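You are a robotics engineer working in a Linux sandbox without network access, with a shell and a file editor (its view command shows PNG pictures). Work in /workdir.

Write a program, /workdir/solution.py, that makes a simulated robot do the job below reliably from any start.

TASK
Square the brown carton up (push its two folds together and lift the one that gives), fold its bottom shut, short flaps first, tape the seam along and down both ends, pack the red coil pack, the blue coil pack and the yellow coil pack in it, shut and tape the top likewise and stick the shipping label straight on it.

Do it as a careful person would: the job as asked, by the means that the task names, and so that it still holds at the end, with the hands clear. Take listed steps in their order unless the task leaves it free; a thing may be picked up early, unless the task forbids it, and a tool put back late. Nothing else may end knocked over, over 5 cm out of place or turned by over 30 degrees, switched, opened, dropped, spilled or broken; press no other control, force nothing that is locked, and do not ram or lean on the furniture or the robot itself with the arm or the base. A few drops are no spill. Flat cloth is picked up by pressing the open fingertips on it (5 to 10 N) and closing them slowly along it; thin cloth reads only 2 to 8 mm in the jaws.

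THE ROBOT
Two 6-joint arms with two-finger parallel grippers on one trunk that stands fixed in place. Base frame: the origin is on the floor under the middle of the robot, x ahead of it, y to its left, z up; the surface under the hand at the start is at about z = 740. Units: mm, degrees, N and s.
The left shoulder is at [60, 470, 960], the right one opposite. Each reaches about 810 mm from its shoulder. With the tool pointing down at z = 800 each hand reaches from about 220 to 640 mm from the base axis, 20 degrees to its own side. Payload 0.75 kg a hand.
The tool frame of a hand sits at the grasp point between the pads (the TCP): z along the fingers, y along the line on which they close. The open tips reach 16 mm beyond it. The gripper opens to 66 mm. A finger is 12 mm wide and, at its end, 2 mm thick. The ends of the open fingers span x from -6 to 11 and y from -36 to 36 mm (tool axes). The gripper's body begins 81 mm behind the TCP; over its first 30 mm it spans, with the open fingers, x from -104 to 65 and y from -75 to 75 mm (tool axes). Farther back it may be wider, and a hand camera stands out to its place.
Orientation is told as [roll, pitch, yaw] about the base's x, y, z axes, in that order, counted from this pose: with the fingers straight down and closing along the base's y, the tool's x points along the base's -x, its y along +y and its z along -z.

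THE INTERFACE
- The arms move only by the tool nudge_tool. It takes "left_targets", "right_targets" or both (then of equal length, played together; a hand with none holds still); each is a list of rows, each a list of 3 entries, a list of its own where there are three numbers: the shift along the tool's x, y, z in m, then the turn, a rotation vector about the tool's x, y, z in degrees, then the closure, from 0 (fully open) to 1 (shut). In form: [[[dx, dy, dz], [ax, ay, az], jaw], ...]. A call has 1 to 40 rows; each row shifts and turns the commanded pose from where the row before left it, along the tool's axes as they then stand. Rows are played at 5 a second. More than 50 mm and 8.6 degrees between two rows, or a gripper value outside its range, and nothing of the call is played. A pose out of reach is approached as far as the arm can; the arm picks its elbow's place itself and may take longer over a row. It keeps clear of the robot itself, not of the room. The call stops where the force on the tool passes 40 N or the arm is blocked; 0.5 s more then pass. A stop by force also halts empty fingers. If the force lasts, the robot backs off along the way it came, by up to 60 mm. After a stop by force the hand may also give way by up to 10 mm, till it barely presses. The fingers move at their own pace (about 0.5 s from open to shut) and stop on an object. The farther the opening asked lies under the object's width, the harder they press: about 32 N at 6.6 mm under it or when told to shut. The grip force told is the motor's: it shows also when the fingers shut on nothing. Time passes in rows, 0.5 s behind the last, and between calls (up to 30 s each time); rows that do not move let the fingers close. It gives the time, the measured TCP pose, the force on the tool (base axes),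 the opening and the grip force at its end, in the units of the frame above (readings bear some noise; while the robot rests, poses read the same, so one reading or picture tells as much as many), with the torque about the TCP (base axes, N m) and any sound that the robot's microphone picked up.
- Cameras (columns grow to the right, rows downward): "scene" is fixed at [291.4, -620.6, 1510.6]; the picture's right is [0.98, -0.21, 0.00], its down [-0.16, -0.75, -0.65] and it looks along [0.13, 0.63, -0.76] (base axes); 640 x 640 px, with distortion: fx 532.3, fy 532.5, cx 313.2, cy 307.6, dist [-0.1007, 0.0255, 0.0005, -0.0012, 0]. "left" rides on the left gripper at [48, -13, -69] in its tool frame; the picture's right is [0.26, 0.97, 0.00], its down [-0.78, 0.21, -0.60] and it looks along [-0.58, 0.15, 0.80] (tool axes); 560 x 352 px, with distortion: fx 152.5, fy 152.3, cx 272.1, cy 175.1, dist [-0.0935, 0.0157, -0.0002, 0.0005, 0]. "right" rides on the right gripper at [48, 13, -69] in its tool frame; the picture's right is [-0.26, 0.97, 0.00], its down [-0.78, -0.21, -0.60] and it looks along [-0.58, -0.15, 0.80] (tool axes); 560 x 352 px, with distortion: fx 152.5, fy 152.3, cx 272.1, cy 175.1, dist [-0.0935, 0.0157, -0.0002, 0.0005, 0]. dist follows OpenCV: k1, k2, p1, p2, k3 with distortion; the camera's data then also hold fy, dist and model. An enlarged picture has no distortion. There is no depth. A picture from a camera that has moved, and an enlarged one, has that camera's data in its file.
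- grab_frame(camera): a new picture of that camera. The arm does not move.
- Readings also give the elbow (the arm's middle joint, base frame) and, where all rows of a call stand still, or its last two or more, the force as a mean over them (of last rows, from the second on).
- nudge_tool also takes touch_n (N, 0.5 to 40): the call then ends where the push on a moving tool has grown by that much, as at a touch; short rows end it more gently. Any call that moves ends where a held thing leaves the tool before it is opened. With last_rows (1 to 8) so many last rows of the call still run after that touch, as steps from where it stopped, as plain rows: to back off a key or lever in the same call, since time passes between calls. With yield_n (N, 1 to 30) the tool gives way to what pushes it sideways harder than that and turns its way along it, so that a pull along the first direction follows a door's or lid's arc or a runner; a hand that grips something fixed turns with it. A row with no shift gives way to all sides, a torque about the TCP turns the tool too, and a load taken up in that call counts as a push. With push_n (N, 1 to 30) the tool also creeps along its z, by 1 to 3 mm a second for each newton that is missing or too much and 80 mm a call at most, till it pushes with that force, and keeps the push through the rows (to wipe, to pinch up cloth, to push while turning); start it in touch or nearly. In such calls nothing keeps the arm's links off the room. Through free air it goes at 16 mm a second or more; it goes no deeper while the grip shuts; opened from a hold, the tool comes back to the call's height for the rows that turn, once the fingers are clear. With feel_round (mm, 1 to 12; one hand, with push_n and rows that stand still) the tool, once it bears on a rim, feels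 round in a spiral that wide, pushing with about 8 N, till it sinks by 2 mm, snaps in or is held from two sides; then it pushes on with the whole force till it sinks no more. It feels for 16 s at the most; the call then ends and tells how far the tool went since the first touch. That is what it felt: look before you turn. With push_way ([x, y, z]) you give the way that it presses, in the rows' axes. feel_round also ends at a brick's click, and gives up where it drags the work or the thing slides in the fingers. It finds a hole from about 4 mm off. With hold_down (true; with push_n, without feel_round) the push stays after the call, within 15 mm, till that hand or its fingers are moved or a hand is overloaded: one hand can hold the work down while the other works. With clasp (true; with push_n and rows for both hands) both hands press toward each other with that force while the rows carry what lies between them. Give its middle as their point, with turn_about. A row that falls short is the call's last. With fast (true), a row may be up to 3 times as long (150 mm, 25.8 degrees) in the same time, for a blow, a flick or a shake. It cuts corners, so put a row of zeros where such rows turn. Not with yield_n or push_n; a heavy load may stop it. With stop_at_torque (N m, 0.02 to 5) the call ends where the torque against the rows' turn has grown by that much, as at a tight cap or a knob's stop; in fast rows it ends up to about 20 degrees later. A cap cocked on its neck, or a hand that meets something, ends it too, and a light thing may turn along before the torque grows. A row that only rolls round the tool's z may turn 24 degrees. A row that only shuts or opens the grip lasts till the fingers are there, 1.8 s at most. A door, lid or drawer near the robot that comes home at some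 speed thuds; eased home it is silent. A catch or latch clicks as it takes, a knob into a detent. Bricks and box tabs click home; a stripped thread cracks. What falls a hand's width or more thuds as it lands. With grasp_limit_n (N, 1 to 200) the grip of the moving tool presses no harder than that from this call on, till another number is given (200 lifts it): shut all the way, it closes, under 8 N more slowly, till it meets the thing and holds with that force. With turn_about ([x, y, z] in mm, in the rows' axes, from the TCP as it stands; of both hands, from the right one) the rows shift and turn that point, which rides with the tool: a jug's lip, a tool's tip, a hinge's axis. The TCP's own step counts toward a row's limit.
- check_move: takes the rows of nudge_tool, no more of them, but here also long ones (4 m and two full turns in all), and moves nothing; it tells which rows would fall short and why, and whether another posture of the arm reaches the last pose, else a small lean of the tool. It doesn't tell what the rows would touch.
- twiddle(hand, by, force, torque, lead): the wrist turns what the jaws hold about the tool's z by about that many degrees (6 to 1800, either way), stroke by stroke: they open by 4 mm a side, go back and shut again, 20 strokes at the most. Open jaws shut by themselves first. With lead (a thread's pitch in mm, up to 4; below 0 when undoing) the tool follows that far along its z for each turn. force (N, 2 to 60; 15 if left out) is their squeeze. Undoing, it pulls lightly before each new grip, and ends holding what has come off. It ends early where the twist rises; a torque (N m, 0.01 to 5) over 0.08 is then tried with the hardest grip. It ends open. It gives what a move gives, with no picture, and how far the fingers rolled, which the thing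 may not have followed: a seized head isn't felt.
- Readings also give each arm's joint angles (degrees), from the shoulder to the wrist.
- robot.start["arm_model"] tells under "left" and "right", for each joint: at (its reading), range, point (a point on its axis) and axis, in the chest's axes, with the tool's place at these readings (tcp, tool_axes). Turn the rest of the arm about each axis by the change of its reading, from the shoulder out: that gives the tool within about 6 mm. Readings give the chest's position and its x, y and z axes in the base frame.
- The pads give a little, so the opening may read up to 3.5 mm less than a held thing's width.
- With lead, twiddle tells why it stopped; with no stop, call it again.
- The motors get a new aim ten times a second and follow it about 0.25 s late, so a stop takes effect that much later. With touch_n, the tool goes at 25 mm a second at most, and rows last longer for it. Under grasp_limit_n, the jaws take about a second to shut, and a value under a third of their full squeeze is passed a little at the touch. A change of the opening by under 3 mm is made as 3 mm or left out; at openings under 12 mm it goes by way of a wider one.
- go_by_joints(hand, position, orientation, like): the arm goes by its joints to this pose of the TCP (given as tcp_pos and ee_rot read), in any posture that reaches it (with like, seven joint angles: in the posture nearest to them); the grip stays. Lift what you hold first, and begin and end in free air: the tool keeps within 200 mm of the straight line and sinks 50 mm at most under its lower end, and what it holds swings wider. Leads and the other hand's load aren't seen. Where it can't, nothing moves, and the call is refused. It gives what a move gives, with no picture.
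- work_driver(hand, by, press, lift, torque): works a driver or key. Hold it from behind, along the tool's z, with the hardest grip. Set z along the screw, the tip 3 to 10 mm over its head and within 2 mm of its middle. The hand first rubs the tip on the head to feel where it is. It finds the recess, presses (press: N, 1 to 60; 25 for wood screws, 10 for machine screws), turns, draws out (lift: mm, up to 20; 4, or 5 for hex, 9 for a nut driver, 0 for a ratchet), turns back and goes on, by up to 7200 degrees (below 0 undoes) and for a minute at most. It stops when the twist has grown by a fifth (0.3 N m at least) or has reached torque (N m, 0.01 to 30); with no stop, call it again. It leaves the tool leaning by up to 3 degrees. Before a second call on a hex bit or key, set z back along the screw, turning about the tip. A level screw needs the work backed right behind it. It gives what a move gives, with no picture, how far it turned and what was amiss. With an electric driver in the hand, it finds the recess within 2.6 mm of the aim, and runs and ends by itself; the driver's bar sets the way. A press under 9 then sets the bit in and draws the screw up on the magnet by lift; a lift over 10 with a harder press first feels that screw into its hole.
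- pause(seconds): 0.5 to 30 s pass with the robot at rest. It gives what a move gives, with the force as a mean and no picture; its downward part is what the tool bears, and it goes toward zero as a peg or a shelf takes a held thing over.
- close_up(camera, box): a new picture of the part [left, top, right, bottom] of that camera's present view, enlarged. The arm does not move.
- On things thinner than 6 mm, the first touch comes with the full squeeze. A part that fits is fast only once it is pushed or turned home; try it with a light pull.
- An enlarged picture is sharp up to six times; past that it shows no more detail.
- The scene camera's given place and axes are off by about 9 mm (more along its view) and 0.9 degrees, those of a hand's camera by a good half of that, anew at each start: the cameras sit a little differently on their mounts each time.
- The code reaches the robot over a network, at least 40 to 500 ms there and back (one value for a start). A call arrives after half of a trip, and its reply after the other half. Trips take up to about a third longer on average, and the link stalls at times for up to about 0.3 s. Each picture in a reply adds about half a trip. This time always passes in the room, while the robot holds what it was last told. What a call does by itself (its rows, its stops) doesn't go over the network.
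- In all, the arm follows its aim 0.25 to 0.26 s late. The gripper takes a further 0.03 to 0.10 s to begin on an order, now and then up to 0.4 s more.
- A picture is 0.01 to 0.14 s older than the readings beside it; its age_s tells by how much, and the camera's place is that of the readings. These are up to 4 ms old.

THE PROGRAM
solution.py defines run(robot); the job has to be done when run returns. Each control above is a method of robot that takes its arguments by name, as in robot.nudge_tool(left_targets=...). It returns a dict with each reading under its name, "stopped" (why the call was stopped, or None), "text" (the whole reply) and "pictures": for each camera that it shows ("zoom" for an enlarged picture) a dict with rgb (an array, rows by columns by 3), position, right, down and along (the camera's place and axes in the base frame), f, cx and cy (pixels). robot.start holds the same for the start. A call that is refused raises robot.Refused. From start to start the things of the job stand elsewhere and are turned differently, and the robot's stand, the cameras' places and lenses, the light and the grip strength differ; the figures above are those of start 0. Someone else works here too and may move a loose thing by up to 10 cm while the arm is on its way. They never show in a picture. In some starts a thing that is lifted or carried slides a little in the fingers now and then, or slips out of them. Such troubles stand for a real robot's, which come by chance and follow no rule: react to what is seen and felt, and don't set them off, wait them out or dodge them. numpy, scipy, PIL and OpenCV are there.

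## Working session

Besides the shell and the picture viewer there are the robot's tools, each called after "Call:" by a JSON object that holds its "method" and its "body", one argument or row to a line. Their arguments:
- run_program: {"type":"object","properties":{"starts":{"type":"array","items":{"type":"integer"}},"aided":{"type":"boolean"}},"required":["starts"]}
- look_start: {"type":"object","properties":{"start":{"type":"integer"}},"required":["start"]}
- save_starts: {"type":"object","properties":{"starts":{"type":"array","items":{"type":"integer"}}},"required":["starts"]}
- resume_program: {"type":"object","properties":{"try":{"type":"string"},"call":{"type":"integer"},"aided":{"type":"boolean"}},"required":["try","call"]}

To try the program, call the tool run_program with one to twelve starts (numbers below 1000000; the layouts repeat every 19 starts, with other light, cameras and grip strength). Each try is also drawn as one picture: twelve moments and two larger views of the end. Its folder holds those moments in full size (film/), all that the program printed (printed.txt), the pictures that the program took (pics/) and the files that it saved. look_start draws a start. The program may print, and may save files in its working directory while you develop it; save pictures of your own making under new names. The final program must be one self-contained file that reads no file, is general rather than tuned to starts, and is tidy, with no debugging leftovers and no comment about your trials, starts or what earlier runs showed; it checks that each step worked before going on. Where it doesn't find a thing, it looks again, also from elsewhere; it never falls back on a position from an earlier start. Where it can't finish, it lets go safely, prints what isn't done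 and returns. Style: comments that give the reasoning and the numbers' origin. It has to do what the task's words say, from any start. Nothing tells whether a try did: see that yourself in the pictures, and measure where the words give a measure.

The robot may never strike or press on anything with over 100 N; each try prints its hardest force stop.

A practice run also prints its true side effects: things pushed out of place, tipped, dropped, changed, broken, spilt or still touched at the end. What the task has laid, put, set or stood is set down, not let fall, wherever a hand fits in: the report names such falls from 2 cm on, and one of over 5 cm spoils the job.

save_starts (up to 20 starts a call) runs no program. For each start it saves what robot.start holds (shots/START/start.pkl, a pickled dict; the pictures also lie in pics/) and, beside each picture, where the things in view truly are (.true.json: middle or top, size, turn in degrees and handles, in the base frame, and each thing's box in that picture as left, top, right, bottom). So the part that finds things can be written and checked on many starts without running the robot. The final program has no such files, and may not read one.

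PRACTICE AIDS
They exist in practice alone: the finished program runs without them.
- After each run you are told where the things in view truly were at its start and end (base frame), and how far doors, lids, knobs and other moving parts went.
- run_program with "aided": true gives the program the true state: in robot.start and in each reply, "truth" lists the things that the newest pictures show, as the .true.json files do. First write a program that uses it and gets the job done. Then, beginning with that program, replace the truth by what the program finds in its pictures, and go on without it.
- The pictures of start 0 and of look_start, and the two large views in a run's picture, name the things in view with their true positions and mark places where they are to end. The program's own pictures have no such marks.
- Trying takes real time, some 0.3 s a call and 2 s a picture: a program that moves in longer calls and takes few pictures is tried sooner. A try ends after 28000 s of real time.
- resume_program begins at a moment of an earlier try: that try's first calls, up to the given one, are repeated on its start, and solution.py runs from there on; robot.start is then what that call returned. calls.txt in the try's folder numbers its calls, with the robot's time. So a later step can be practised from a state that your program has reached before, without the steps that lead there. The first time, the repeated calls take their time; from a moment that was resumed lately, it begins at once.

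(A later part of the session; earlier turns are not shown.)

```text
truly, at the end (base frame, mm): brown carton middle [443.0, -85.0, 792.0], turned -80.0 degrees; shipping label middle [331.0, -104.0, 845.0], turned 10.0 degrees; brown carton right top flap middle [380.0, -171.0, 839.0], turned to 89.9 degrees (shut 90.0, open 0.0); brown carton right wall middle [387.0, -209.0, 792.0], turned to 89.7 degrees (shut 90.0, open 0.0); brown carton back top flap middle [329.0, -106.0, 843.0], turned to 90.2 degrees (shut 90.0, open 0.0); brown carton front top flap middle [405.0, -92.0, 843.0], turned to 90.2 degrees (shut 90.0, open 0.0); blue work shirt middle [575.0, 338.0, 784.0], its own corners (two of the hem, then the upper outer ends) [[483.0, 330.0, 743.0], [586.0, 356.0, 742.0], [495.0, 214.0, 752.0], [508.0, 397.0, 741.0]], the middle of its top edge [684.0, 307.0, 745.0], 12% lying open; grey pack tray middle [349.0, 240.0, 747.0], turned -90.0 degrees; label feeder middle [609.0, -285.0, 777.0], turned -90.0 degrees; red tape gun middle [350.0, -504.0, 769.0], turned -89.0 degrees; brown carton back wall middle [292.0, -113.0, 792.0], turned to 90.3 degrees (shut 90.0, open 0.0); brown carton left top flap middle [354.0, -26.0, 839.0], turned to 89.9 degrees (shut 90.0, open 0.0); grey work shirt middle [588.0, -571.0, 786.0], its own corners (two of the hem, then the upper outer ends) [[683.0, -612.0, 742.0], [654.0, -595.0, 741.0], [685.0, -531.0, 770.0], [683.0, -544.0, 744.0]], the middle of its top edge [530.0, -549.0, 820.0], 12% lying open; brown carton left wall middle [347.0, 11.0, 792.0], turned to 89.7 degrees (shut 90.0, open 0.0)
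truly, parts that move: brown carton left wall turns from 90 (shut) to 0 (open) degrees: 2 at the start, 2 to 135.1 on the way, 89.7 at the end; brown carton left bottom flap turns from 90 (shut) to 0 (open) degrees: 0 at the start, 0 to 126.8 on the way, 89.7 at the end; brown carton front bottom flap turns from 90 (shut) to 0 (open) degrees: 0 at the start, -1.2 to 90.4 on the way, 90 at the end; brown carton back wall turns from 90 (shut) to 0 (open) degrees: 178 at the start, 45 to 178 on the way, 90.3 at the end; brown carton left top flap turns from 90 (shut) to 0 (open) degrees: 0 at the start, -1.3 to 126.6 on the way, 89.9 at the end; brown carton front top flap turns from 90 (shut) to 0 (open) degrees: 0 at the start, -0.1 to 90.3 on the way, 90.2 at the end; brown carton back bottom flap turns from 90 (shut) to 0 (open) degrees: 0 at the start, 0 to 90.3 on the way, 90 at the end; brown carton back top flap turns from 90 (shut) to 0 (open) degrees: 0 at the start, -1.1 to 90.4 on the way, 90.2 at the end

start 3005: the program ran to its end; ended at 1781 s after 822 calls; force stops 1, the hardest at 40 N; side effects: none; picture: runs/111_start3005/film.png
truly, at the start (base frame, mm): brown carton middle [445.0, -91.0, 742.0], turned -113.0 degrees; red coil pack middle [395.0, 283.0, 766.0], turned -102.0 degrees; brown carton inside top [404.0, -73.0, 818.0], turned -113.0 degrees; blue coil pack middle [375.0, 197.0, 766.0], turned -104.0 degrees; yellow coil pack middle [354.0, 112.0, 766.0], turned -101.0 degrees; shipping label middle [590.0, -368.0, 815.0], turned -100.0 degrees; brown carton back bottom flap middle [305.0, -194.0, 751.0], turned to 0.0 degrees (shut 90.0, open 0.0); brown carton front bottom flap middle [363.0, -56.0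, 742.0], turned to 0.0 degrees (shut 90.0, open 0.0); brown carton back wall middle [387.0, -229.0, 751.0], turned to 178.0 degrees (shut 90.0, open 0.0); brown carton left bottom flap middle [381.0, -25.0, 748.0], turned to 0.0 degrees (shut 90.0, open 0.0); brown carton left wall middle [459.0, -58.0, 748.0], turned to 2.0 degrees (shut 90.0, open 0.0); brown carton back top flap middle [469.0, -263.0, 751.0], turned to 0.0 degrees (shut 90.0, open 0.0); brown carton front top flap middle [527.0, -125.0, 742.0], turned to 0.0 degrees (shut 90.0, open 0.0); brown carton left top flap middle [537.0, -91.0, 748.0], turned to 0.0 degrees (shut 90.0, open 0.0); grey pack tray middle [375.0, 197.0, 747.0], turned -103.0 degrees
truly, at the end (base frame, mm): shipping label middle [361.0, -157.0, 845.0], turned 11.0 degrees; brown carton right top flap middle [410.0, -223.0, 839.0], turned to 89.8 degrees (shut 90.0, open 0.0); brown carton right wall middle [417.0, -260.0, 792.0], turned to 89.8 degrees (shut 90.0, open 0.0); brown carton back top flap middle [357.0, -158.0, 843.0], turned to 90.1 degrees (shut 90.0, open 0.0); brown carton front top flap middle [433.0, -142.0, 843.0], turned to 90.1 degrees (shut 90.0, open 0.0); brown carton back wall middle [320.0, -166.0, 792.0], turned to 90.2 degrees (shut 90.0, open 0.0); brown carton left top flap middle [381.0, -78.0, 839.0], turned to 89.8 degrees (shut 90.0, open 0.0); grey pack tray middle [375.0, 197.0, 747.0], turned -103.0 degrees; blue work shirt middle [626.0, 288.0, 784.0], its own corners (two of the hem, then the upper outer ends) [[533.0, 280.0, 743.0], [636.0, 305.0, 742.0], [545.0, 164.0, 752.0], [558.0, 347.0, 741.0]], the middle of its top edge [734.0, 256.0, 745.0], 12% lying open; label feeder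 middle [616.0, -372.0, 777.0], turned -100.0 degrees; red tape gun middle [380.0, -534.0, 769.0], turned -102.0 degrees; brown carton left wall middle [373.0, -41.0, 792.0], turned to 89.8 degrees (shut 90.0, open 0.0)
truly, parts that move: brown carton back bottom flap turns from 90 (shut) to 0 (open) degrees: 0 at the start, 0 to 90.3 on the way, 89.9 at the end; brown carton front bottom flap turns from 90 (shut) to 0 (open) degrees: 0 at the start, 0 to 90.3 on the way, 90 at the end; brown carton back wall turns from 90 (shut) to 0 (open) degrees: 178 at the start, 45 to 178 on the way, 90.2 at the end; brown carton left bottom flap turns from 90 (shut) to 0 (open) degrees: 0 at the start, 0 to 126.7 on the way, 89.7 at the end; brown carton left wall turns from 90 (shut) to 0 (open) degrees: 2 at the start, 2 to 135 on the way, 89.8 at the end; brown carton back top flap turns from 90 (shut) to 0 (open) degrees: 0 at the start, -1 to 90.3 on the way, 90.1 at the end; brown carton front top flap turns from 90 (shut) to 0 (open) degrees: 0 at the start, -0.6 to 90.3 on the way, 90.1 at the end; brown carton left top flap turns from 90 (shut) to 0 (open) degrees: 0 at the start, 0 to 126.7 on the way, 89.8 at the end
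tape the top: stopped in row 7 (right hand): the force on the tool passed its limit at 40 N (the readings are from after the stop); the commanded pose is now the measured one

start 3008: the program ran to its end; ended at 1755 s after 809 calls; force stops 1, the hardest at 40 N; side effects: none; picture: runs/111_start3008/film.png
truly, at the start (base frame, mm): brown carton middle [421.0, -83.0, 742.0], turned -80.0 degrees; red coil pack middle [442.0, 303.0, 766.0], turned -91.0 degrees; brown carton inside top [377.0, -91.0, 818.0], turned -80.0 degrees; blue coil pack middle [438.0, 215.0, 766.0], turned -93.0 degrees; yellow coil pack middle [435.0, 127.0, 766.0], turned -90.0 degrees; shipping label middle [673.0, -364.0, 815.0], turned -72.0 degrees; brown carton left bottom flap middle [331.0, -64.0, 748.0], turned to 0.0 degrees (shut 90.0, open 0.0); brown carton front bottom flap middle [334.0, -99.0, 742.0], turned to 0.0 degrees (shut 90.0, open 0.0); brown carton left wall middle [414.0, -48.0, 748.0], turned to 2.0 degrees (shut 90.0, open 0.0); brown carton back bottom flap middle [361.0, -246.0, 751.0], turned to 0.0 degrees (shut 90.0, open 0.0); brown carton back wall middle [448.0, -230.0, 751.0], turned to 178.0 degrees (shut 90.0, open 0.0); brown carton left top flap middle [498.0, -33.0, 748.0], turned to 0.0 degrees (shut 90.0, open 0.0); brown carton front top flap middle [508.0, -67.0, 742.0], turned to 0.0 degrees (shut 90.0, open 0.0); brown carton back top flap middle [535.0, -214.0, 751.0], turned to 0.0 degrees (shut 90.0, open 0.0); grey pack tray middle [438.0, 215.0, 747.0], turned -92.0 degrees
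truly, at the end (base frame, mm): shipping label middle [415.0, -211.0, 845.0], turned 49.0 degrees; brown carton back top flap middle [409.0, -212.0, 843.0], turned to 90.2 degrees (shut 90.0, open 0.0); brown carton right top flap middle [490.0, -231.0, 839.0], turned to 89.9 degrees (shut 90.0, open 0.0); brown carton back wall middle [384.0, -241.0, 792.0], turned to 90.4 degrees (shut 90.0, open 0.0); brown carton front top flap middle [459.0, -153.0, 843.0], turned to 90.2 degrees (shut 90.0, open 0.0); brown carton left top flap middle [378.0, -134.0, 839.0], turned to 89.9 degrees (shut 90.0, open 0.0); grey pack tray middle [438.0, 215.0, 747.0], turned -93.0 degrees; brown carton left wall middle [349.0, -110.0, 792.0], turned to 89.6 degrees (shut 90.0, open 0.0); blue work shirt middle [676.0, 238.0, 784.0], its own corners (two of the hem, then the upper outer ends) [[583.0, 230.0, 743.0], [686.0, 255.0, 742.0], [595.0, 114.0, 752.0], [608.0, 297.0, 741.0]], the middle of its top edge [784.0, 206.0, 745.0], 12% lying open; label feeder middle [698.0, -356.0, 777.0], turned -72.0 degrees; red tape gun middle [438.0, -599.0, 769.0], turned -101.0 degrees
truly, parts that move: brown carton left bottom flap turns from 90 (shut) to 0 (open) degrees: 0 at the start, 0 to 126.6 on the way, 89.7 at the end; brown carton front bottom flap turns from 90 (shut) to 0 (open) degrees: 0 at the start, -1.1 to 90.3 on the way, 90 at the end; brown carton left wall turns from 90 (shut) to 0 (open) degrees: 2 at the start, 2 to 135 on the way, 89.6 at the end; brown carton back bottom flap turns from 90 (shut) to 0 (open) degrees: 0 at the start, 0 to 90.3 on the way, 90 at the end; brown carton back wall turns from 90 (shut) to 0 (open) degrees: 178 at the start, 45 to 178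 on the way, 90.4 at the end; brown carton left top flap turns from 90 (shut) to 0 (open) degrees: 0 at the start, 0 to 126.7 on the way, 89.9 at the end; brown carton front top flap turns from 90 (shut) to 0 (open) degrees: 0 at the start, -1.2 to 90.3 on the way, 90.2 at the end; brown carton back top flap turns from 90 (shut) to 0 (open) degrees: 0 at the start, -1 to 90.3 on the way, 90.2 at the end
stand it upright: stopped in row 5 (left hand): the force on the tool passed its limit at 40 N (the readings are from after the stop); the commanded pose is now the measured one

start 3011: the program ran to its end; ended at 2237 s after 1063 calls; force stops 0; side effects: none; picture: runs/111_start3011/film.png
truly, at the start (base frame, mm): brown carton middle [396.0, -91.0, 742.0], turned -106.0 degrees; red coil pack middle [341.0, 333.0, 766.0], turned -84.0 degrees; brown carton inside top [353.0, -79.0, 818.0], turned -106.0 degrees; blue coil pack middle [347.0, 245.0, 766.0], turned -87.0 degrees; yellow coil pack middle [354.0, 157.0, 766.0], turned -84.0 degrees; shipping label middle [561.0, -331.0, 815.0], turned -116.0 degrees; grey pack tray middle [347.0, 245.0, 747.0], turned -86.0 degrees; brown carton left bottom flap middle [324.0, -35.0, 748.0], turned to 0.0 degrees (shut 90.0, open 0.0); brown carton front bottom flap middle [311.0, -67.0, 742.0], turned to 0.0 degrees (shut 90.0, open 0.0); brown carton left wall middle [406.0, -57.0, 748.0], turned to 2.0 degrees (shut 90.0, open 0.0); brown carton back bottom flap middle [270.0, -212.0, 751.0], turned to 0.0 degrees (shut 90.0, open 0.0); brown carton back wall middle [356.0, -236.0, 751.0], turned to 178.0 degrees (shut 90.0, open 0.0); brown carton left top flap middle [488.0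, -80.0, 748.0], turned to 0.0 degrees (shut 90.0, open 0.0); blue work shirt middle [576.0, 338.0, 784.0], its own corners (two of the hem, then the upper outer ends) [[483.0, 330.0, 743.0], [586.0, 355.0, 742.0], [495.0, 214.0, 752.0], [508.0, 397.0, 741.0]], the middle of its top edge [684.0, 306.0, 745.0], 12% lying open; brown carton front top flap middle [482.0, -115.0, 742.0], turned to 0.0 degrees (shut 90.0, open 0.0); brown carton right bottom flap middle [265.0, -247.0, 744.0], turned to -0.0 degrees (shut 90.0, open 0.0)
truly, at the end (base frame, mm): brown carton middle [475.0, -44.0, 792.0], turned -78.0 degrees; shipping label middle [364.0, -68.0, 845.0], turned 12.0 degrees; brown carton right top flap middle [416.0, -133.0, 839.0], turned to 89.8 degrees (shut 90.0, open 0.0); brown carton right wall middle [424.0, -170.0, 792.0], turned to 89.7 degrees (shut 90.0, open 0.0); blue work shirt middle [576.0, 338.0, 784.0], its own corners (two of the hem, then the upper outer ends) [[483.0, 330.0, 743.0], [586.0, 355.0, 742.0], [495.0, 214.0, 752.0], [508.0, 397.0, 741.0]], the middle of its top edge [684.0, 306.0, 745.0], 12% lying open; grey pack tray middle [347.0, 245.0, 747.0], turned -86.0 degrees; label feeder middle [584.0, -342.0, 777.0], turned -116.0 degrees; brown carton back top flap middle [362.0, -70.0, 843.0], turned to 90.1 degrees (shut 90.0, open 0.0); brown carton front top flap middle [438.0, -52.0, 843.0], turned to 90.1 degrees (shut 90.0, open 0.0); brown carton back wall middle [325.0, -78.0, 792.0], turned to 90.3 degrees (shut 90.0, open 0.0); red tape gun middle [355.0, -541.0, 769.0], turned -99.0 degrees; brown carton left top flap middle [384.0, 11.0, 839.0], turned to 89.8 degrees (shut 90.0, open 0.0); brown carton left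 wall middle [376.0, 48.0, 792.0], turned to 89.7 degrees (shut 90.0, open 0.0); grey work shirt middle [588.0, -571.0, 786.0], its own corners (two of the hem, then the upper outer ends) [[683.0, -613.0, 742.0], [654.0, -595.0, 741.0], [685.0, -532.0, 770.0], [683.0, -544.0, 744.0]], the middle of its top edge [530.0, -549.0, 820.0], 12% lying open
truly, parts that move: brown carton left bottom flap turns from 90 (shut) to 0 (open) degrees: 0 at the start, 0 to 126.9 on the way, 89.7 at the end; brown carton front bottom flap turns from 90 (shut) to 0 (open) degrees: 0 at the start, -1.2 to 90.3 on the way, 90 at the end; brown carton left wall turns from 90 (shut) to 0 (open) degrees: 2 at the start, 2 to 135.1 on the way, 89.7 at the end; brown carton back bottom flap turns from 90 (shut) to 0 (open) degrees: 0 at the start, -0.1 to 90.3 on the way, 90 at the end; brown carton back wall turns from 90 (shut) to 0 (open) degrees: 178 at the start, 45 to 178 on the way, 90.3 at the end; brown carton left top flap turns from 90 (shut) to 0 (open) degrees: 0 at the start, 0 to 126.7 on the way, 89.8 at the end; brown carton front top flap turns from 90 (shut) to 0 (open) degrees: 0 at the start, -0.4 to 90.3 on the way, 90.1 at the end; brown carton right bottom flap turns from 90 (shut) to 0 (open) degrees: -0 at the start, -0 to 126.4 on the way, 89.7 at the end
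square the carton up: the fingers slipped off the fold
pack the red pack: the red has been moved

start 3014: the program ran to its end; ended at 1526 s after 748 calls; force stops 0; side effects: none; picture: runs/111_start3014/film.png
truly, at the start (base frame, mm): red coil pack middle [411.0, 126.0, 766.0], turned 87.0 degrees; brown carton inside top [344.0, -122.0, 818.0], turned -100.0 degrees; blue coil pack middle [418.0, 214.0, 766.0], turned 85.0 degrees; yellow coil pack middle [425.0, 302.0, 766.0], turned 88.0 degrees; shipping label middle [605.0, -367.0, 815.0], turned -87.0 degrees; brown carton left bottom flap middle [310.0, -81.0, 748.0], turned to 0.0 degrees (shut 90.0, open 0.0); brown carton front bottom flap middle [301.0, -115.0, 742.0], turned to 0.0 degrees (shut 90.0, open 0.0); brown carton left wall middle [394.0, -95.0, 748.0], turned to 2.0 degrees (shut 90.0, open 0.0); brown carton back bottom flap middle [276.0, -263.0, 751.0], turned to 0.0 degrees (shut 90.0, open 0.0); brown carton back wall middle [363.0, -278.0, 751.0], turned to 178.0 degrees (shut 90.0, open 0.0); brown carton right bottom flap middle [274.0, -298.0, 744.0], turned to -0.0 degrees (shut 90.0, open 0.0); brown carton left top flap middle [478.0, -109.0, 748.0], turned to 0.0 degrees (shut 90.0, open 0.0); grey pack tray middle [418.0, 214.0, 747.0], turned 86.0 degrees; brown carton front top flap middle [476.0, -145.0, 742.0], turned to 0.0 degrees (shut 90.0, open 0.0); brown carton right wall middle [357.0, -313.0, 744.0], turned to 2.0 degrees (shut 90.0, open 0.0); brown carton back top flap middle [451.0, -292.0, 751.0], turned to 0.0 degrees (shut 90.0, open 0.0)
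truly, at the end (base frame, mm): brown carton middle [443.0, -122.0, 792.0], turned -35.0 degrees; shipping label middle [381.0, -217.0, 845.0], turned 55.0 degrees; brown carton back top flap middle [377.0, -217.0, 843.0], turned to 90.2 degrees (shut 90.0, open 0.0); brown carton right top flap middle [459.0, -228.0, 839.0], turned to 89.9 degrees (shut 90.0, open 0.0); brown carton back wall middle [355.0, -249.0, 792.0], turned to 90.3 degrees (shut 90.0, open 0.0); brown carton front top flap middle [421.0, -154.0, 843.0], turned to 90.2 degrees (shut 90.0, open 0.0); brown carton left top flap middle [339.0, -143.0, 839.0], turned to 89.9 degrees (shut 90.0, open 0.0); brown carton right wall middle [491.0, -250.0, 792.0], turned to 89.7 degrees (shut 90.0, open 0.0); grey pack tray middle [418.0, 214.0, 747.0], turned 86.0 degrees; brown carton left wall middle [307.0, -121.0, 792.0], turned to 89.7 degrees (shut 90.0, open 0.0); blue work shirt middle [626.0, 288.0, 784.0], its own corners (two of the hem, then the upper outer ends) [[533.0, 280.0, 743.0], [636.0, 305.0, 742.0], [545.0, 164.0, 752.0], [558.0, 347.0, 741.0]], the middle of its top edge [734.0, 256.0, 745.0], 12% lying open; label feeder middle [631.0, -366.0, 777.0], turned -87.0 degrees; red tape gun middle [354.0, -551.0, 769.0], turned -90.0 degrees
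truly, parts that move: brown carton left bottom flap turns from 90 (shut) to 0 (open) degrees: 0 at the start, 0 to 126.3 on the way, 89.7 at the end; brown carton front bottom flap turns from 90 (shut) to 0 (open) degrees: 0 at the start, -1.3 to 90.4 on the way, 90 at the end; brown carton left wall turns from 90 (shut) to 0 (open) degrees: 2 at the start, 2 to 135 on the way, 89.7 at the end; brown carton back bottom flap turns from 90 (shut) to 0 (open) degrees: 0 at the start, 0 to 90.3 on the way, 90 at the end; brown carton back wall turns from 90 (shut) to 0 (open) degrees: 178 at the start, 45 to 178 on the way, 90.3 at the end; brown carton right bottom flap turns from 90 (shut) to 0 (open) degrees: -0 at the start, -0 to 126.2 on the way, 89.7 at the end; brown carton left top flap turns from 90 (shut) to 0 (open) degrees: 0 at the start, 0 to 126.4 on the way, 89.9 at the end; brown carton front top flap turns from 90 (shut) to 0 (open) degrees: 0 at the start, -0.5 to 90.3 on the way, 90.2 at the end
```

```bash
cd /workdir && ls && wc -l parts/*.py && cat brief.sh && cat solution.py | head -60
```

```text
__pycache__
brief.sh
build.sh
dry.py
dryall.sh
film.sh
job.py
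last.sh
parts
pics
runs
shots
solution.py
src
start0
tmp
tools.py
   148 parts/10_geometry.py
   127 parts/20_arm.py
   149 parts/30_shapes.py
   322 parts/40_seeing.py
   125 parts/50_room.py
   312 parts/60_motion.py
   390 parts/70_poses.py
    87 parts/75_roller.py
   700 parts/80_job.py
  2360 total
#!/bin/bash
# brief.sh RUN : troubles of each start of a run
for d in /workdir/runs/$1*; do echo "== $(basename $d) $(grep -c '## check' $d/log.txt) steps, $(grep '## check' $d/log.txt | tail -1 | cut -d' ' -f3-5)"; grep "TROUBLE\|GAVE\|route ${T:+\\|tape \\[}" $d/log.txt | sed "s/the force on the tool passed its limit//; s/(the readings are from after the stop)//; s/; the commanded pose is now the measured one//" | cut -c1-${W:-260}; grep -A12 Traceback $d/printed.txt | tail -5; done
import sys; sys.path.insert(0,'/workdir/src')
from rig import *
def run(robot):
    if isinstance(robot,Dry):
        f=sorted(glob.glob(f"/workdir/runs/*_start{os.environ['START']}/state_s1.pkl"))
        J=resume(robot,f[-1].split('/')[3],'s1') if f else resume(robot,'069_start'+os.environ['START'],'survey'); first=1; job.TRIES=1
        rs=job.__dict__.setdefault('_rs',job.relay_spot)
        def spot(room): x=rs(room); log('~ relay',int(x[0])); return x
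        job.relay_spot=spot; log('=== start',os.environ['START'])
    else: J=begin(robot); first=0
    watch_bring(J); watch_route(J); watch_tape(J); watch_steps(J,first)
```

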